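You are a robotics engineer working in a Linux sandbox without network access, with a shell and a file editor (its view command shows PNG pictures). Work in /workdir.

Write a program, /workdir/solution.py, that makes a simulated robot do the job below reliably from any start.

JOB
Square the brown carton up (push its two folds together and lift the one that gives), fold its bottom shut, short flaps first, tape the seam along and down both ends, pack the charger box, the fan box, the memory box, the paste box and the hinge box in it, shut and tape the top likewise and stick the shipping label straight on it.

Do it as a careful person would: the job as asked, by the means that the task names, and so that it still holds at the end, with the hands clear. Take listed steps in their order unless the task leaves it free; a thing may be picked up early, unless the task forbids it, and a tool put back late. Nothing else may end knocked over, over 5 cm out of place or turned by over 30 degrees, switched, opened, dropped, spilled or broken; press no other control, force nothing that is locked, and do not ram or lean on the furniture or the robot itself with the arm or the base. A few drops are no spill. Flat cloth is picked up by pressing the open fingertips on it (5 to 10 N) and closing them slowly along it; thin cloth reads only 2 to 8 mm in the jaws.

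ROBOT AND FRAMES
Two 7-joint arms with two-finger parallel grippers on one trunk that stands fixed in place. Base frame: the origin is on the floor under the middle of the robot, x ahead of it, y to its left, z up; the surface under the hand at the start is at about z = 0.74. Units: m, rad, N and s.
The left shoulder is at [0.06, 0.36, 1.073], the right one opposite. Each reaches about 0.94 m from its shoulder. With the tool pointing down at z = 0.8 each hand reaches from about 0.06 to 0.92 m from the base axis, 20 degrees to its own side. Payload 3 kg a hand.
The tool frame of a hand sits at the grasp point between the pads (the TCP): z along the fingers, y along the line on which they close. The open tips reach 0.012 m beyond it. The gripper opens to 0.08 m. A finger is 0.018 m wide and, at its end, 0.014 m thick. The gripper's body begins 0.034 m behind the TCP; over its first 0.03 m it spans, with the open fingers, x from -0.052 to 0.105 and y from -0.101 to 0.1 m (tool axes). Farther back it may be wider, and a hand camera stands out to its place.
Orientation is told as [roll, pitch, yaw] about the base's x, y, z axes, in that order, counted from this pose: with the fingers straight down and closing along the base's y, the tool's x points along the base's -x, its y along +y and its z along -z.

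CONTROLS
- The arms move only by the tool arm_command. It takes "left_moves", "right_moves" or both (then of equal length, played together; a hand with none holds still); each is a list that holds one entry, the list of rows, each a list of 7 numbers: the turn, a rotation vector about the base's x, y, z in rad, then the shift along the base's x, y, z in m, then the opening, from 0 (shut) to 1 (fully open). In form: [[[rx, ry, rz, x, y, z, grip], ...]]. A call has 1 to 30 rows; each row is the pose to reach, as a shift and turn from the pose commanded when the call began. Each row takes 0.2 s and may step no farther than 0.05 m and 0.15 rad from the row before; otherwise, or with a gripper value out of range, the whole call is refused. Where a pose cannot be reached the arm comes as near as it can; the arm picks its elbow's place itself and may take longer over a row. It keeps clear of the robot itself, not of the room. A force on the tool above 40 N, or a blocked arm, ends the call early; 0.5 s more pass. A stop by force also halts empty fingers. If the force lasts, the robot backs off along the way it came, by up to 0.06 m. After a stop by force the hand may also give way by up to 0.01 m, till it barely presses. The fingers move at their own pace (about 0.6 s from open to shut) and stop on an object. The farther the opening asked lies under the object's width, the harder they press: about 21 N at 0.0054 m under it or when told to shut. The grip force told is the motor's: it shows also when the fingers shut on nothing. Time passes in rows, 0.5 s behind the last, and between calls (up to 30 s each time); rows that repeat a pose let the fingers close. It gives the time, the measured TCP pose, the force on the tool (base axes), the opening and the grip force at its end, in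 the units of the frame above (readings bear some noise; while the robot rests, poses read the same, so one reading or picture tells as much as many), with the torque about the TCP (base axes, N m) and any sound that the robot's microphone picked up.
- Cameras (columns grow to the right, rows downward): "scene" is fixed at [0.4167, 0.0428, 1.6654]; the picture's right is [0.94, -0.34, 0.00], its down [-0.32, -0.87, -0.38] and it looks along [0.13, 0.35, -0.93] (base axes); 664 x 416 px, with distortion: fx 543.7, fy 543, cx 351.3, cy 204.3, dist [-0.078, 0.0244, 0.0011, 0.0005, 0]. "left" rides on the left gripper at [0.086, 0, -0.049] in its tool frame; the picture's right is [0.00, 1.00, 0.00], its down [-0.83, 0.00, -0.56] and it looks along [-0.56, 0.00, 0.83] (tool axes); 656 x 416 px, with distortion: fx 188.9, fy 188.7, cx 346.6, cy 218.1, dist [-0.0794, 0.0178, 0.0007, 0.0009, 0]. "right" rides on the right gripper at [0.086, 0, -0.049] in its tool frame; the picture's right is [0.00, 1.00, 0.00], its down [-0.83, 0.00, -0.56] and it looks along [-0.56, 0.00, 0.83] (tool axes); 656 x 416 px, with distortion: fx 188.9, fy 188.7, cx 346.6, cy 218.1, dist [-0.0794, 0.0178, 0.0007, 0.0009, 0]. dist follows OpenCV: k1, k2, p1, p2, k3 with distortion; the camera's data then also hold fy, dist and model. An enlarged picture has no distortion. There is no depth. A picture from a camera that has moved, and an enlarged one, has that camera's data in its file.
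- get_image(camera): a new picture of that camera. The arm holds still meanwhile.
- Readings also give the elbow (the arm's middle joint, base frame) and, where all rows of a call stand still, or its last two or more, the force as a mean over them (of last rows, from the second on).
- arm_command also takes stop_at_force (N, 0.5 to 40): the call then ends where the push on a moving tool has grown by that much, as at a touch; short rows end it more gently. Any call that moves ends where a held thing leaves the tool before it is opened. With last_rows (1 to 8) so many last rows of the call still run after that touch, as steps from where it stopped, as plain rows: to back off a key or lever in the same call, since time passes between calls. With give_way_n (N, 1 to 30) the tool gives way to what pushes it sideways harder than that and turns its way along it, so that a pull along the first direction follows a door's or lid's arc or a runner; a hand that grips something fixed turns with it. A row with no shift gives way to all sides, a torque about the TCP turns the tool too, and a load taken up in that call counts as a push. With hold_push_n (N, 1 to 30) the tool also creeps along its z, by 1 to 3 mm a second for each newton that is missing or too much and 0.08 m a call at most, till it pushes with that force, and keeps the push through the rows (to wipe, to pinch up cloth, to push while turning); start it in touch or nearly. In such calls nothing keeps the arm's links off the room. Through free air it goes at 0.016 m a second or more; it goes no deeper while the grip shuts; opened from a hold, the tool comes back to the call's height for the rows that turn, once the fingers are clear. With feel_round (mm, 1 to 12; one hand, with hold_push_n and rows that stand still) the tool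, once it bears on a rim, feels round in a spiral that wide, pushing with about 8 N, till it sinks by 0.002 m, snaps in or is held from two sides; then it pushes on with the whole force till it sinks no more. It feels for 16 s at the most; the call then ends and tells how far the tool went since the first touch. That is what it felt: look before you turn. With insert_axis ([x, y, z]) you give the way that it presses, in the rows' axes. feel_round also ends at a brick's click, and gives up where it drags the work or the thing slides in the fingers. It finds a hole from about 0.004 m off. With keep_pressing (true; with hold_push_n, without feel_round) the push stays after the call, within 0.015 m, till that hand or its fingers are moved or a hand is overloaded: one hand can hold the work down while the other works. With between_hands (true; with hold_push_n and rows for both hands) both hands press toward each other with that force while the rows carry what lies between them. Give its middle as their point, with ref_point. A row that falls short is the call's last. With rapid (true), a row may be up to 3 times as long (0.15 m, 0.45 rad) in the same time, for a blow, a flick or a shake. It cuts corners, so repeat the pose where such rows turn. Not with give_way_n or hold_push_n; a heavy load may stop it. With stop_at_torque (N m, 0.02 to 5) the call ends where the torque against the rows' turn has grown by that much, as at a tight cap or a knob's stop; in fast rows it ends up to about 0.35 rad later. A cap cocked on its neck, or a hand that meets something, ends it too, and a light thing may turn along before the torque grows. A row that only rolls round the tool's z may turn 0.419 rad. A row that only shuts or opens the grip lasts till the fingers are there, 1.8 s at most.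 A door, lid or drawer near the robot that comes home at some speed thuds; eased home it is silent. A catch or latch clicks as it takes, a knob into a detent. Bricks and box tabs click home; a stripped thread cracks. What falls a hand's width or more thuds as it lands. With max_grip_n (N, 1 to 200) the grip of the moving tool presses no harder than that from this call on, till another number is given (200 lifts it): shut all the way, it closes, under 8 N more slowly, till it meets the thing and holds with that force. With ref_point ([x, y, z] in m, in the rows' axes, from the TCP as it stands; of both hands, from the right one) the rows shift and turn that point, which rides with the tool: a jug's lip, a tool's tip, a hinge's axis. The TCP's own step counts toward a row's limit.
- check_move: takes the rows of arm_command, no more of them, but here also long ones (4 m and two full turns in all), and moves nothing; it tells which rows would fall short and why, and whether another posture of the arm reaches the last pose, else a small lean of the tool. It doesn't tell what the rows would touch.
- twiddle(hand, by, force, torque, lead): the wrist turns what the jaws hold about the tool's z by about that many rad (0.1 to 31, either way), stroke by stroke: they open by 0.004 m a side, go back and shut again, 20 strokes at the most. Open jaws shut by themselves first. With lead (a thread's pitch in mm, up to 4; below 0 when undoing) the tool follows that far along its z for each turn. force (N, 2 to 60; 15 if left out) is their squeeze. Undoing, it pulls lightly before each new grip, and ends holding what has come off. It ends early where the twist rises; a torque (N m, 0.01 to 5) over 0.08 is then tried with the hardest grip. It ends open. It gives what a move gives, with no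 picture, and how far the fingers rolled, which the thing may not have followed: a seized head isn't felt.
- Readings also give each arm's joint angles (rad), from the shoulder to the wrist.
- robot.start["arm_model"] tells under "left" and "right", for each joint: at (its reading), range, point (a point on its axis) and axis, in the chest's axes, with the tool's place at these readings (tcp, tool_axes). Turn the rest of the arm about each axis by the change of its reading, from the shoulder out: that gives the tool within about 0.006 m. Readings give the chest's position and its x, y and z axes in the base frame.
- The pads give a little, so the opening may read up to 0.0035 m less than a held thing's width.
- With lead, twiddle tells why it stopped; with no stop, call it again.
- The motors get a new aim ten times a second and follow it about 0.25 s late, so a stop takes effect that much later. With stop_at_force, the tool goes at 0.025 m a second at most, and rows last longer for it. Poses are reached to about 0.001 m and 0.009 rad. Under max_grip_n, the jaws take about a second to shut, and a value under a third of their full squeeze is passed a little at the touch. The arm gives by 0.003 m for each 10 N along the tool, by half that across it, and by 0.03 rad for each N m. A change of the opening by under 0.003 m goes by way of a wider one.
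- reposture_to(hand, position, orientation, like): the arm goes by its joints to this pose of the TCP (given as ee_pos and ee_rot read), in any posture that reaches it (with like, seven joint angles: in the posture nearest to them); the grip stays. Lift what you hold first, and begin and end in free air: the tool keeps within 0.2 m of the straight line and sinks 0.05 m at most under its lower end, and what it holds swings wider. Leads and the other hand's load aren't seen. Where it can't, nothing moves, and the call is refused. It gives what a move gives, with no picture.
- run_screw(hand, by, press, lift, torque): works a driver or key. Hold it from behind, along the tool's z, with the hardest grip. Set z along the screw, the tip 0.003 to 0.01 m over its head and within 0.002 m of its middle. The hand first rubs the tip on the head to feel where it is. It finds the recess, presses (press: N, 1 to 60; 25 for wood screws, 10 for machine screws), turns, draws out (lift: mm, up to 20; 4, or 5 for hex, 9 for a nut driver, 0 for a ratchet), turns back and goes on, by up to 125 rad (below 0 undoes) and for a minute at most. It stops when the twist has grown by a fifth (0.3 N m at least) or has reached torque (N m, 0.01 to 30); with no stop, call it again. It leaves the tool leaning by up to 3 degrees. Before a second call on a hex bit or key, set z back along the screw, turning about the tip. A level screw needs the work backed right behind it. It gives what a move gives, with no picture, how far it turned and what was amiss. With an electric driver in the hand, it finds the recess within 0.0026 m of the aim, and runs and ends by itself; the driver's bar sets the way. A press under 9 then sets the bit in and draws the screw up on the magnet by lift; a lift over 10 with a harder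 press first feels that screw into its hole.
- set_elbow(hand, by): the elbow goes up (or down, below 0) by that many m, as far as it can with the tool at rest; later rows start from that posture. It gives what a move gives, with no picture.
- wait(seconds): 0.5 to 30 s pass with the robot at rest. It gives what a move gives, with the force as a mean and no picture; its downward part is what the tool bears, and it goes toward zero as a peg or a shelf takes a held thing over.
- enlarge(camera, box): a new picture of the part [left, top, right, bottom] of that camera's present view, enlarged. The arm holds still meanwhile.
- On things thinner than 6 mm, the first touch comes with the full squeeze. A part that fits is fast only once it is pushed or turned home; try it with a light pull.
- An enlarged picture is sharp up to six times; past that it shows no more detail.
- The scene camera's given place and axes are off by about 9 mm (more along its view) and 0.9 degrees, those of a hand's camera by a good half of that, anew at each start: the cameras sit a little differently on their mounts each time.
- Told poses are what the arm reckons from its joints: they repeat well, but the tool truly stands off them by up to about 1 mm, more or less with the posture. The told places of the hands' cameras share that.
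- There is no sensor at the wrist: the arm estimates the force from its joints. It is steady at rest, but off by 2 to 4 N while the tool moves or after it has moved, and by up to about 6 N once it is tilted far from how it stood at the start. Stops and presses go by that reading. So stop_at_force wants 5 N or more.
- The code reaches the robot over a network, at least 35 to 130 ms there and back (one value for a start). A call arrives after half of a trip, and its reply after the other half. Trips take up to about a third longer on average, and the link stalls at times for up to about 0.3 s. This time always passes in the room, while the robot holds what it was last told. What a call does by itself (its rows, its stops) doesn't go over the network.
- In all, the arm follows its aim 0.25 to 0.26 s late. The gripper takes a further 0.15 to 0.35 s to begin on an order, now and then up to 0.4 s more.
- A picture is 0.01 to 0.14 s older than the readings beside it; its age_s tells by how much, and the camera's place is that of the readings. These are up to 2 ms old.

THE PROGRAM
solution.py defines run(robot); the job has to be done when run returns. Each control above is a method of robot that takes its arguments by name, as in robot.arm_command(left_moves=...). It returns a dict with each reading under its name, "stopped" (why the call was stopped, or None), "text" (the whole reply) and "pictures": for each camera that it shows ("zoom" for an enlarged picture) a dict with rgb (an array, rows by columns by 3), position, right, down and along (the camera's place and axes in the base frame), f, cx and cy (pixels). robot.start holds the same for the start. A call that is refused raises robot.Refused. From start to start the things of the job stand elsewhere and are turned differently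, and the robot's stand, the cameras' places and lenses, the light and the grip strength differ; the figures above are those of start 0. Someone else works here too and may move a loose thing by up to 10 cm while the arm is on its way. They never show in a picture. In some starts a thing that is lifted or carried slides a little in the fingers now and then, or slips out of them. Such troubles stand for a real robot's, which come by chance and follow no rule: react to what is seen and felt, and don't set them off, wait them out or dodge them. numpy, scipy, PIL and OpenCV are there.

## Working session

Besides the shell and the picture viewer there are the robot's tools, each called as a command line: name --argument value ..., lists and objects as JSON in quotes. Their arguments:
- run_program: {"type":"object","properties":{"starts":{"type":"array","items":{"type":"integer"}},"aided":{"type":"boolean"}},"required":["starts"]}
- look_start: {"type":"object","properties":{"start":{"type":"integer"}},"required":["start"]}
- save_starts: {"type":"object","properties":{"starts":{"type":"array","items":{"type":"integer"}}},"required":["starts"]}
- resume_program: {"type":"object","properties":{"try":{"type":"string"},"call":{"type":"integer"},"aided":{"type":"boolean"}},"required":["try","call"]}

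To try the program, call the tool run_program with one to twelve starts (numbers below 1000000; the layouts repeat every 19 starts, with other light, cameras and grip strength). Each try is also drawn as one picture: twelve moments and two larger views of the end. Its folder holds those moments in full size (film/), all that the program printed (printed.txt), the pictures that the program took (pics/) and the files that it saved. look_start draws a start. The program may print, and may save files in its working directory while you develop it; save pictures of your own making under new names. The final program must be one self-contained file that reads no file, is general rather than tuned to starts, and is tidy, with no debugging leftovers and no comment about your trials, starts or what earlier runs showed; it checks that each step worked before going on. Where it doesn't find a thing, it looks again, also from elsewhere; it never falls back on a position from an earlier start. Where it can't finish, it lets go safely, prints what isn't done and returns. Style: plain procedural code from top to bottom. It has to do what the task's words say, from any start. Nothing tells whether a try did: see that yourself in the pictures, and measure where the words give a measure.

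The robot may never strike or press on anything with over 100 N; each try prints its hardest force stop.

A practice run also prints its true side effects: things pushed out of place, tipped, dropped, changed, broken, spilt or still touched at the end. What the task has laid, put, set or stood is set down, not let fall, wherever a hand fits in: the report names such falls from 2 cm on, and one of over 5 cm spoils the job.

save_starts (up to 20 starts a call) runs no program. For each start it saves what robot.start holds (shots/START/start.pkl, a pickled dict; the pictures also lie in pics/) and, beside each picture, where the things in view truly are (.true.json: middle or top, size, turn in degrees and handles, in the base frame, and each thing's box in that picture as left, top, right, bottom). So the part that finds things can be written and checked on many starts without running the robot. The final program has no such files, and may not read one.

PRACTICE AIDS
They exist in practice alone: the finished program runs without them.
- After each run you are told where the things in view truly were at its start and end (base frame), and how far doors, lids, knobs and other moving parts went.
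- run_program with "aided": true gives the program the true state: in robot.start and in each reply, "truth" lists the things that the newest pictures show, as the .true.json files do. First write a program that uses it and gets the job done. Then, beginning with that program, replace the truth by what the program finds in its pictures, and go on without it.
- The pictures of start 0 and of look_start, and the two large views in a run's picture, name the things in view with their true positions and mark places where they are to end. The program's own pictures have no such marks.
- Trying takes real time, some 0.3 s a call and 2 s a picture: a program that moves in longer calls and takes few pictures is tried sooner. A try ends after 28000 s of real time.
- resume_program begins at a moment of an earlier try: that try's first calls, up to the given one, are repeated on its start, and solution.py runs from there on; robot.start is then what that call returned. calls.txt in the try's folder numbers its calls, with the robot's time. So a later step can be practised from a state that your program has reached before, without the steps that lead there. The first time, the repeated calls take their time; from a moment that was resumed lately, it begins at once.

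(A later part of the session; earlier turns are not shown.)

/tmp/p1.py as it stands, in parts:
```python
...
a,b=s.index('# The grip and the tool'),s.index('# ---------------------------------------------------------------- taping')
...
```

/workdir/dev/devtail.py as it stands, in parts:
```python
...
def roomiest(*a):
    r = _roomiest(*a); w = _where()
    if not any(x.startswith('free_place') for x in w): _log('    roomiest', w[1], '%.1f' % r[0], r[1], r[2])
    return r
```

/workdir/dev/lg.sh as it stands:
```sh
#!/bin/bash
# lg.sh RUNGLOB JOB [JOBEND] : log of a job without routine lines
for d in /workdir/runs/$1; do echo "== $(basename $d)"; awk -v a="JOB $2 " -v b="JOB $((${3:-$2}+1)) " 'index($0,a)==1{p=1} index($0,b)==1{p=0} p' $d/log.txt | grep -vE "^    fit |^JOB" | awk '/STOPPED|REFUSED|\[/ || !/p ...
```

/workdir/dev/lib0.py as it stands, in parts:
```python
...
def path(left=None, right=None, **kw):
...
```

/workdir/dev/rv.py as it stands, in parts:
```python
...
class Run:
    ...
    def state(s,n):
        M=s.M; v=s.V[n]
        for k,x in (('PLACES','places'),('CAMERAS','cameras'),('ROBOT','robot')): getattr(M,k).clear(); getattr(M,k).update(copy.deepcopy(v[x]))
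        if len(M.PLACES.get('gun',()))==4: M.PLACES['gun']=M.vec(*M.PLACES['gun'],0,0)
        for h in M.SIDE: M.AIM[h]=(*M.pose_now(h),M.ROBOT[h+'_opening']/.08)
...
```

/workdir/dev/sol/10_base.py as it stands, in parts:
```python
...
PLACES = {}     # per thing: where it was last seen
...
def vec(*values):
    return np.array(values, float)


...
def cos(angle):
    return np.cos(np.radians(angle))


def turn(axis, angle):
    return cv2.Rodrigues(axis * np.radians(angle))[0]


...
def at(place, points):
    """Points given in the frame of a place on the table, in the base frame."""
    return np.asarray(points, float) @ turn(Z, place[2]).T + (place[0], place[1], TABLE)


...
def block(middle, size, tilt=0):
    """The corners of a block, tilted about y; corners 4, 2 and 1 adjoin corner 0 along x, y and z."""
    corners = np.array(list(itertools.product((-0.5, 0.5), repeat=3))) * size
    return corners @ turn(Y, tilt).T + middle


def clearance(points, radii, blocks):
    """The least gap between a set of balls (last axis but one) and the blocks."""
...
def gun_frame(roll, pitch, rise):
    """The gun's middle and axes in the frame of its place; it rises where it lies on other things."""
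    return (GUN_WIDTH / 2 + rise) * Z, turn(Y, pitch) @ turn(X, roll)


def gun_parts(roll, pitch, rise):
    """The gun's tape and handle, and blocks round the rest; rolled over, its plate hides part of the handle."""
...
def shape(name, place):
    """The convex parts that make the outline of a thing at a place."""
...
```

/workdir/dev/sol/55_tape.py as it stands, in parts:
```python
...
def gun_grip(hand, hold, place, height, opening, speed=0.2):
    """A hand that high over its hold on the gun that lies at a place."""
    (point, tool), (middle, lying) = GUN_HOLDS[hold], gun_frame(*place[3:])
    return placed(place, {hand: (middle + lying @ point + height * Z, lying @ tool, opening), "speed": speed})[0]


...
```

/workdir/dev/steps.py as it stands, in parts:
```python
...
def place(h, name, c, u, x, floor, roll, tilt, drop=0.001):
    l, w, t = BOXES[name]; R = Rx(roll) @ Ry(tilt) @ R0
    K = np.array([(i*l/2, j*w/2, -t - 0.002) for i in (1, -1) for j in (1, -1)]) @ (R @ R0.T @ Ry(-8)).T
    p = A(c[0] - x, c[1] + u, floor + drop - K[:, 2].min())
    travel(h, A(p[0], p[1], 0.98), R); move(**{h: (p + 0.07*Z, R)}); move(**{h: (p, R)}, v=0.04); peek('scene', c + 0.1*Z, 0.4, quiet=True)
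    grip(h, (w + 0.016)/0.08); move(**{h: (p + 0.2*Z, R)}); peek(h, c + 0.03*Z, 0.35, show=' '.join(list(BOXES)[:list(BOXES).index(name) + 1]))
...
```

resume_program --try "056_start44" --call 76 --aided true

```text
start 44: the program ran to its end; ended at 910 s after 350 calls; force stops 0; side effects: none; picture: runs/057_start44/film.png
truly, at the start (base frame, m): charger box middle [0.683, 0.391, 0.755], turned 0.0 degrees; brown carton inside top [0.476, 0.176, 0.818], turned -111.0 degrees; fan box middle [0.726, 0.243, 0.751], turned -53.0 degrees; memory box middle [0.694, 0.128, 0.749], turned -86.0 degrees; paste box middle [0.756, 0.124, 0.752], turned -90.0 degrees; hinge box middle [0.661, 0.012, 0.752], turned -23.0 degrees; shipping label middle [0.45, 0.432, 0.815], turned -99.0 degrees; label feeder middle [0.475, 0.428, 0.777], turned -99.0 degrees; brown carton back top flap middle [0.537, -0.008, 0.751], turned to 0.0 degrees (shut 90.0, open 0.0); brown carton right top flap middle [0.521, -0.04, 0.744], turned to -0.0 degrees (shut 90.0, open 0.0); brown carton left bottom flap middle [0.451, 0.223, 0.748], turned to 0.0 degrees (shut 90.0, open 0.0); red tape gun middle [0.552, -0.161, 0.769], turned 10.0 degrees; brown carton back wall middle [0.459, 0.022, 0.751], turned to 178.0 degrees (shut 90.0, open 0.0); brown carton front top flap middle [0.591, 0.131, 0.742], turned to 0.0 degrees (shut 90.0, open 0.0); brown carton right wall middle [0.446, -0.011, 0.744], turned to 2.0 degrees (shut 90.0, open 0.0); brown carton left top flap middle [0.6, 0.166, 0.748], turned to 0.0 degrees (shut 90.0, open 0.0)
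truly, at the end (base frame, m): brown carton middle [0.48, 0.213, 0.861], turned -166.0 degrees; charger box middle [0.683, 0.391, 0.755], turned 0.0 degrees; fan box middle [0.724, 0.244, 0.751], turned -52.0 degrees; memory box middle [0.694, 0.128, 0.749], turned -86.0 degrees; paste box middle [0.777, 0.099, 0.752], turned -120.0 degrees; hinge box middle [0.661, 0.012, 0.752], turned -23.0 degrees; shipping label middle [0.45, 0.432, 0.815], turned -99.0 degrees; brown carton front bottom flap middle [0.487, 0.183, 0.93], turned to 53.3 degrees (shut 90.0, open 0.0); brown carton left bottom flap middle [0.567, 0.157, 0.903], turned to 89.8 degrees (shut 90.0, open 0.0); brown carton back bottom flap middle [0.506, 0.092, 0.93], turned to 53.3 degrees (shut 90.0, open 0.0); brown carton left wall middle [0.605, 0.165, 0.861], turned to 88.2 degrees (shut 90.0, open 0.0); brown carton back wall middle [0.513, 0.063, 0.861], turned to 91.8 degrees (shut 90.0, open 0.0); brown carton right bottom flap middle [0.425, 0.118, 0.904], turned to 88.4 degrees (shut 90.0, open 0.0); brown carton left top flap middle [0.603, 0.165, 0.782], turned to 3.1 degrees (shut 90.0, open 0.0); red tape gun middle [0.796, 0.277, 0.78], turned -112.0 degrees; label feeder middle [0.475, 0.428, 0.777], turned -99.0 degrees
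truly, parts that move: brown carton back top flap turns from 90 (shut) to 0 (open) degrees: 0 at the start, 0 to 1.5 on the way, 0.8 at the end; brown carton right top flap turns from 90 (shut) to 0 (open) degrees: -0 at the start, -0 to -0 on the way, -0 at the end; brown carton left bottom flap turns from 90 (shut) to 0 (open) degrees: 0 at the start, 0 to 147.9 on the way, 89.8 at the end; brown carton back wall turns from 90 (shut) to 0 (open) degrees: 178 at the start, 45 to 178 on the way, 91.8 at the end; brown carton front top flap turns from 90 (shut) to 0 (open) degrees: 0 at the start, 0 to 1.4 on the way, 1.4 at the end; brown carton right wall turns from 90 (shut) to 0 (open) degrees: 2 at the start, 2 to 135 on the way, 88.2 at the end; brown carton left top flap turns from 90 (shut) to 0 (open) degrees: 0 at the start, 0 to 3.1 on the way, 3.1 at the end; brown carton front bottom flap turns from 90 (shut) to 0 (open) degrees: 0 at the start, -0.4 to 90.3 on the way, 53.3 at the end
Trouble in taping the bottom: stopped in row 7 (right hand): the held thing left the tool; the commanded pose is now the measured one.
Trouble in taping the bottom: stopped in row 10 (right hand): the held thing left the tool; the commanded pose is now the measured one.
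Trouble in taping the bottom: test drop.
Trouble in taping the bottom: no hand reaches the gun.
Trouble in taping the bottom: no hand reaches the gun.
Trouble in taping the bottom: no hand reaches the gun.
Trouble in taping the bottom: no hand reaches the gun.
Trouble in taping the bottom: no hand reaches the gun.
Trouble in taping the bottom: no hand reaches the gun.
Trouble in taping the bottom: no hand reaches the gun.
Not done: taping the bottom, turning the carton over, packing the memory box, packing the paste box, packing the charger box, packing the fan box, packing the hinge box, folding the top, taping the top, sticking the label on, pressing the label down.
```

```bash
cd /workdir; W=175 N=400 dev/lg.sh '057_start44' 3 | grep -E "DROP|STOPPED|locate.*gun|roomiest|REFUSED|lay_gun:7|take_gun:6" | head -24; python3 - <<'E'
import sys; sys.path.insert(0,'/workdir/dev')
from rv import *
r=Run('057_start44'); f=[v['file'] for v in r.D['views'] if 'let_go' in v['where'] and v['camera']=='scene'][:3]
cv2.imwrite('/tmp/m.png',np.hstack([cv2.imread(x)[:,180:] for x in f]))
E
```

```text
    locate True gun (0.5510,-0.1600,10.2,0.0,0.0,0.0)  
#89 t265 mv take_gun:6 |r e(0,1,0) F(0,0,0) o47.8
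#95 t278 mv run_tape:4 |r e(-86,-229,30) F(2,0,0) o0.0 STOPPED stopped in row 7 (right hand): the held thing left the tool; the commanded pose is now the measured one [heard: 
    locate True gun (0.4780,-0.1240,26.4,-0.5,0.2) ERR(-1,1) 0.4  
    roomiest return_gun:6 0.3 right 0
#132 t352 mv take_gun:6 |r e(0,0,1) F(-1,0,2) o48.0
#138 t366 mv lay_gun:7 |r e(-1,0,13) F(0,-1,-3) o22.0 STOPPED stopped in row 22 (right hand): the force on the tool changed by as much as was asked; the commanded pose now lie
    locate True gun (0.5498,-0.1588,10.6,0.0,0.0,0.0) ERR(-1,1) 0.6  
#153 t390 mv take_gun:6 |r e(0,1,0) F(0,-2,0) o48.0
#155 t394 mv take_gun:10 |r e(-1,0,-128) F(-1,1,-1) o0.0 STOPPED stopped in row 10 (right hand): the held thing left the tool; the commanded pose is now the measured one
    locate True gun (0.5566,-0.1717,16.9,-0.9,-0.5) ERR(1,1) 0.9  
    roomiest return_gun:6 0.3 right 0
#191 t466 mv take_gun:6 |r e(0,0,1) F(-1,0,2) o48.0
#197 t479 mv lay_gun:7 |r e(0,0,14) F(-2,1,-4) o22.0 STOPPED stopped in row 19 (right hand): the force on the tool changed by as much as was asked; the commanded pose now lies
    locate True gun (0.5493,-0.1584,10.8,0.0,0.0,0.0) ERR(-1,1) -0.2  
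#212 t503 mv take_gun:6 |r F(-1,0,-1) o48.0
DROP 0.8 (673,158,1142)
    locate True gun (0.7947,0.2793,247.8,-19.7,-7.3) ERR(-1,2) -0.2  
    roomiest return_gun:6 20.0  0
    locate True gun (0.7949,0.2793,247.8,-19.7,-7.4) ERR(-1,2) -0.2  
    roomiest return_gun:6 20.0  0
    locate True gun (0.7948,0.2794,247.7,-19.6,-7.3) ERR(-1,2) -0.3  
    roomiest return_gun:6 20.0  0
    locate True gun (0.7947,0.2793,247.8,-19.9,-7.4) ERR(-1,2) -0.2  
```

View /tmp/m.png

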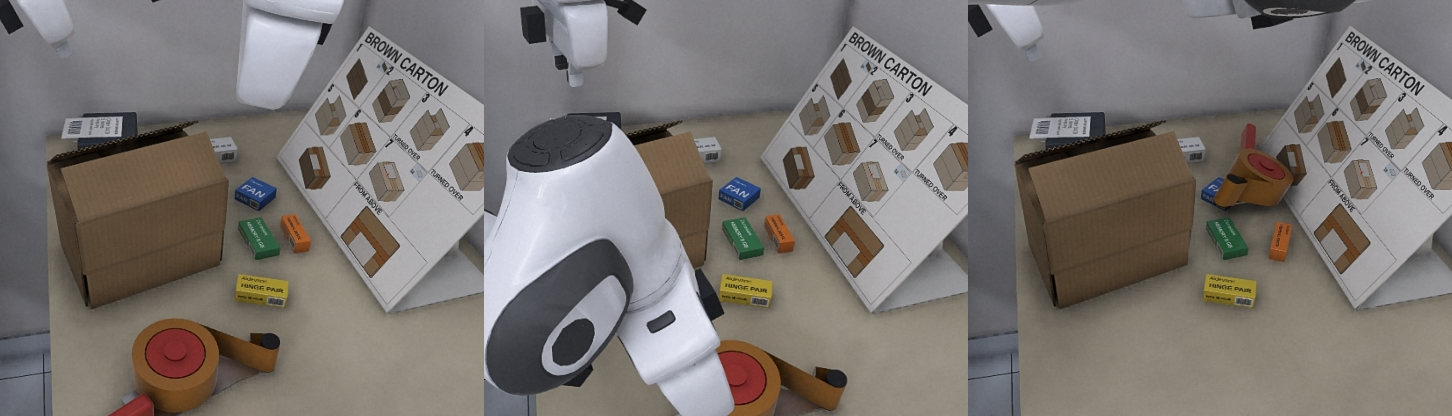

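```bash
cd /workdir && cat > /tmp/a.py <<'E'
import sys; sys.path.insert(0,'/workdir/dev')
from rv import *
import itertools
from multiprocessing import Pool
r=Run('057_start44'); M=r.M; n=max(r.V); r.state(n); P0=M.PLACES['gun'].copy()
def path(place,hold,yaw,roll,along_tool):
    p,R,o=M.gun_grip('left',hold,place,0,.6)['left']; L=M.turn(M.Z,place[2])@M.gun_frame(*place[3:])[1]; R=L@M.turn(M.Z,yaw)@M.turn(M.X,roll)@L.T@R
    return [(p+h*M.Z-along_tool*h*M.X,R,o) for h in np.linspace(.26,.005,12)]
def test(place):
    M.PLACES['gun']=place; ch=['work','turned'] if M.cos(place[3])>0 else ['plate']; out=[]
    for Ys,Rs,A in (((0,),(0,),(0,)),((0,),(0,-25,25),(0,)),((0,-25,25),(0,-25,25),(0,)),((0,-25,25),(0,-25,25),(0,.3))):
        c=list(itertools.product(ch,Ys,Rs,A)); b=M.roomiest([path(place,*x) for x in c],[.04*abs(x[1])+.04*abs(x[2])+x[3] for x in c],'gun',*M.BOXES); out.append((round(b[0],1),c[b[2]]))
    return out
print(test(P0))
rng=np.random.default_rng(0); places=[]
while len(places)<60:
    p=M.vec(rng.uniform(.6,.8),rng.uniform(-.1,.35),rng.uniform(0,360),rng.choice([0,180])+rng.normal()*8,rng.normal()*4,rng.uniform(0,.02))
    pts=np.vstack([M.at(p,np.vstack([q,(q+q[::-1])/2,(q+np.roll(q,4,0))/2])) for q in M.gun_parts(*p[3:])[:3]]); box=M.at(M.PLACES['bottom'],M.block((0,0,.08),(.226,.157,.17)))
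    lf=M.at(M.PLACES['leaflet'],M.block((.11,0,.1),(.2,.42,.2)))
    if M.clearance(pts,0,[box,lf]+M.shape('feeder',M.PLACES['feeder']))>0: places.append(p)
with Pool(2) as P: R=P.map(test,places)
C=np.array([[x[0] for x in o] for o in R]); print((C<20).mean(0),(C<10).mean(0))
E
time python3 /tmp/a.py
```

```text
[(20, ('work', 0, 0, 0)), (20, ('work', 0, 0, 0)), (20, ('work', 0, 0, 0)), (20, ('work', 0, 0, 0))]
[0.567 0.783 0.883 0.883] [0.517 0.7   0.85  0.85 ]
real	0m29.620s
user	0m50.742s
sys	0m0.412s
```

```bash
cd /workdir; wc -l dev/sol/*.py; cat dev/sol/55_tape.py
```

```text
  187 dev/sol/10_base.py
   85 dev/sol/20_arm.py
  284 dev/sol/30_motion.py
  212 dev/sol/40_vision.py
   87 dev/sol/45_find.py
  319 dev/sol/50_carton.py
  200 dev/sol/55_tape.py
  163 dev/sol/60_pack.py
   93 dev/sol/70_label.py
   49 dev/sol/90_run.py
 1679 total


# ---------------------------------------------------------------- the tape gun

# The grip and the tool's axes in the gun's frame: for work, with the hand turned round, and from the side plate's side.
# The handle's end lies against the hand, so the gun cannot droop.
GUN_HOLDS = {"work": (vec(-0.04, -0.017, 0.003), turn(Y, -19) @ DOWN),
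             "turned": (vec(-0.085, -0.017, 0.003), turn(Y, -22) @ turn(Z, 180) @ DOWN),
             "plate": (vec(-0.085, -0.017, -0.003), turn(X, 180) @ turn(Y, -22) @ turn(Z, 180) @ DOWN)}


def gun_grip(hand, hold, place, height, opening, speed=0.2):
    """A hand that high over its hold on the gun that lies at a place."""
    (point, tool), (middle, lying) = GUN_HOLDS[hold], gun_frame(*place[3:])
    return placed(place, {hand: (middle + lying @ point + height * Z, lying @ tool, opening), "speed": speed})[0]


def gun_lift(hand, hold, place, opening):
    return [gun_grip(hand, hold, place, height, opening, speed) for height, speed in ((0.02, 0.04), (0.12, 0.1), (0.26, 0.2))]


def take_gun(hand, hold):
    descent = gun_lift(hand, hold, PLACES["gun"], 0.6)[::-1]
    prepare(*descent, but=["gun"])
    follow(dict(descent[1], speed=0.2))
    place = look_closely("gun", hand)
    follow(gun_grip(hand, hold, place, 0.03, 0.6, 0.1))
    follow(gun_grip(hand, hold, place, 0, 0.6, 0.025), stop_at_force=12)
    set_grip(0, hand)
    require(holds(hand, GUN_HANDLE), "the jaws miss the gun's handle")
    LIFTED.setdefault("gun", place)
    follow(*gun_lift(hand, hold, place, 0))
    require(holds(hand, GUN_HANDLE), "the gun slipped out of the fingers")


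def lay_gun(hand, hold):
    """Lays the gun where it was first taken from."""
    place = LIFTED["gun"]
    descent = [gun_grip(hand, hold, place, height, 0, speed)
               for height, speed in ((0.26, 0.15), (0.045, 0.15), (0.02, 0.025), (0.002, 0.012), (-0.018, 0.005))]
    prepare(*descent[:3], but=["gun"])
    follow(descent[1])
    follow(*descent[2:], stop_at_force=8)
    require(holds(hand, GUN_HANDLE), "the gun slipped out of the fingers")
    set_grip(0.6, hand)
    PLACES["gun"] = LIFTED.pop("gun")
    follow(*gun_lift(hand, hold, place, 0.6))


def pass_gun(giver, taker):
    """Passes the gun, nose down, from a hand on the side of its plate to the other hand."""
    def holding(hand, back, opening):
        (point, tool), hanging = GUN_HOLDS["plate" if hand == giver else "work"], axes(SIDE[taker] * Y, -Z)
        return {hand: (vec(0.48, 0, 1.2) + hanging @ (point - back * tool[:, 2]), hanging @ tool, opening), "speed": 0.05}

    prepare({**holding(giver, 0, 0), **holding(taker, 0.14, 0.8)}, holding(taker, 0, 0.8), holding(giver, 0.14, 0.8))
    follow(holding(taker, 0, 0.8), stop_at_force=12)
    set_grip(0, taker)
    require(holds(taker, GUN_HANDLE), "the second hand misses the gun's handle")
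    set_grip(0.8, giver)
    follow(holding(giver, 0.14, 0.8))
    park(giver)


def return_gun():
    """Lays a gun that fell back in its place, right side up."""
    require(locate("gun", sum((look(*pose) for pose in LOOKS), [])), "the gun is not to be seen")
    choice = ["work", "turned"] if cos(PLACES["gun"][3]) > 0 else ["plate"]
    paths = [[gun_grip("left", hold, PLACES["gun"], height, 0.6)["left"] for height in np.linspace(0.26, 0.005, 12)]
             for hold in choice]
    _, hand, best = roomiest(paths, np.arange(len(choice)), "gun", *BOXES)
    require(hand, "no hand reaches the gun")
    hold = choice[best]
    park(OTHER[hand])
    take_gun(hand, hold)
    if hold == "plate":
        pass_gun(hand, OTHER[hand])
        hand, hold = OTHER[hand], "work"
    lay_gun(hand, hold)


# ---------------------------------------------------------------- taping

def seam_end(end, side):
    """The far (1) or near (-1) end of the seam."""
    return vec(side * (INNER[0] / 2 + CARD), 0, HINGE[end]["long"] + CARD / 2)


def rolling(point, normal, lean, force, speed=0.04, slide=0):
    """A step that presses the roller on a point of a face, with the handle raised by lean toward the robot.

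    Slide is how far the gun sits forward in the jaws; give is how far the arm yields to the force.
    """
    (grip, tool), gun = GUN_HOLDS["work"], axes(-Y, vec(cos(lean), 0, -sin(lean)))
    arm = gun @ (grip - GUN_ROLLER - slide * X)
    lever = np.cross(Y, arm)
    give = force * (0.0004 * normal + 0.03 * lever * (lever @ normal))
    return {"right": (point + ROLLER * normal - give + arm, gun @ tool, 0), "speed": speed, "give": give}


def dab_steps(end, side, depth, force):
    """Steps that roll along an end wall to a depth and press there briefly."""
    return [rolling(seam_end(end, side) - depth * Z, side * X, DAB_LEAN[side], press, speed)
            for press, speed in ((2, 0.03), (force, 0.2), (force, 0.2), (2, 0.2))]


def tape_steps(end, slide=0):
    """Steps that hold the flaps shut, go to the far wall, over its edge, along the seam and away from the near wall.

    The roller passes the edges without pressing, lest it catch.
    """
    far, near, backward = seam_end(end, 1), seam_end(end, -1), turn(Z, 180) @ DOWN

    def holding(x, lean, opening):
        return [{"left": fingertip(vec(x, 0, far[2] + height), Z, turn(Y, -lean) @ backward, opening), "speed": speed}
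                for height, speed in ((0.06, 0.2), (0.012, 0.08), (-0.005, 0.012))]

    def aside(x, y, height):
        return {"left": (vec(x, y, far[2] + height), turn(Y, 130 * y - 5) @ backward, 0.55)}

    approach = [aside(-0.04, 0.06, 0.14), *holding(-0.085, 20, 0.55), rolling(far + (0.035, 0, 0.06), X, 90, 0, 0.2),
                rolling(far + (0.015, 0, -DABS[0]), X, 90, 0, 0.2)]
    over = [rolling(far + (0.008, 0, 0.012), Z, 90, 0), rolling(far + (-0.012, 0, 0.012), Z, 88, 0)]
    along = [rolling(far - 0.012 * X, Z, 88, 9, 0.015, slide), rolling(far - 0.05 * X, Z, 88, 11, 0.04, slide),
             {"left": shifted(approach[3]["left"], vec(-0.005, 0.02, 0.025))}, aside(-0.06, 0.12, 0.07), aside(0, 0.2, 0.09),
             *[rolling(far - (0.05 + 0.167 * k) * X, Z, 88 - 52 * k, 11 - 2 * k, 0.05, slide) for k in np.arange(1, 7) / 6],
             aside(0.06, 0.2, 0.09), *holding(0.07, -10, 0.75),
             rolling(near + (-0.005, 0, 0.004), -X, 32, 0, 0.04, slide), rolling(near + (-0.005, 0, -DABS[1]), -X, 28, 0, 0.04, slide)]
    away = [rolling(near + (-0.015, 0, -DABS[0]), -X, 36, 0), rolling(near + (-0.015, 0, 0.08), -X, 45, 0, 0.12)]
    return approach, over, along, away


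def stick_on_wall(end, side, shift):
    """Presses the tape on an end wall at each depth, ever harder till it is heard to run."""
    place = moved(PLACES[end], shift)
    for depth, force in itertools.product(DABS[::side], (7, 10, 13, 17)):
        if (end, side, depth) not in TAPED:
            heard("rip")
            follow(*placed(place, *dab_steps(end, side, depth - shift[2], force)))
            if heard("rip"):
                TAPED.add((end, side, depth))
    require(any((end, side, depth) in TAPED for depth in DABS), "the tape does not take on an end wall")


def feel_slide(end):
    """Presses the roller on the seam; tells from the arm's yielding how far the gun sits forward in the jaws."""
    slide, (grip, hold) = 0, GUN_HOLDS["work"]
    for _ in range(TRIES + 1):
        (step,) = placed(PLACES[end], tape_steps(end, slide)[2][0])
        follow(step)
        position, tool = pose_now("right")
        lag = position - AIM["right"][0] + (tool - AIM["right"][1]) @ hold.T @ (GUN_ROLLER - grip)
        slide += lag[2] - step["give"][2]
        if lag[2] > step["give"][2] / 2:
            return slide
    raise Trouble("the roller does not meet the seam")


def run_tape(end):
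    """Lays one strip up the far wall, along the seam and down the near wall, and breaks it off."""
    place = PLACES[end]
    approach, over, _, away = tape_steps(end)
    follow(*placed(place, *approach))
    stick_on_wall(end, 1, 0 * X)
    follow(*placed(place, *over))
    slide = feel_slide(end)
    along = placed(place, *tape_steps(end, slide)[2])
    for stretch, steps in (("start", along[:2]), ("rest", along[2:])):
        require(ROBOT["right_opening"] < GUN_HANDLE + 0.0015, "the gun has turned in the jaws")
        follow(*steps)
        require(heard("rip") or (end, stretch) in TAPED, "the tape does not run along the seam")
        TAPED.add((end, stretch))
    stick_on_wall(end, -1, -slide * turn(Y, DAB_LEAN[-1])[:, 0])
    follow(*placed(place, *away))


def tape_shut(end):
    if "gun" in LIFTED:
        return_gun()
    if not locate("gun", find(end)):
        find("gun")
    place = PLACES[end]
    steps = placed(place, *sum(tape_steps(end), []))
    prepare(steps[0])
    take_gun("right", "work")
    home = dict(gun_lift("right", "work", LIFTED["gun"], 0)[-1], speed=0.15)
    try:
        if (end, -1, DABS[0]) not in TAPED:
            prepare({**steps[0], "right": AIM["right"]}, *steps, home, but=["gun"])
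            run_tape(end)
    finally:
        outward = turn(Z, place[2])[:, 0] * np.sign(AIM["right"][0][0] - place[0])
        rise = max(TABLE + HINGE[end]["long"] + 0.24 - AIM["right"][0][2], 0)
        follow({"right": shifted(AIM["right"], rise * (Z + 0.2 * outward)), "speed": 0.08},
               {"left": shifted(AIM["left"], 0.08 * Z)}, {"left": shifted(AIM["left"], vec(0, 0.12, 0.15))})
        if holds("right", GUN_HANDLE):
            follow(home)
            lay_gun("right", "work")
    PLACES[end] = vec(*place[:4], 90, 90, 90, 90)
    require(flaps_show(find(end), end, "long", AJAR) < 0.5, "the tape does not hold the flaps")
```

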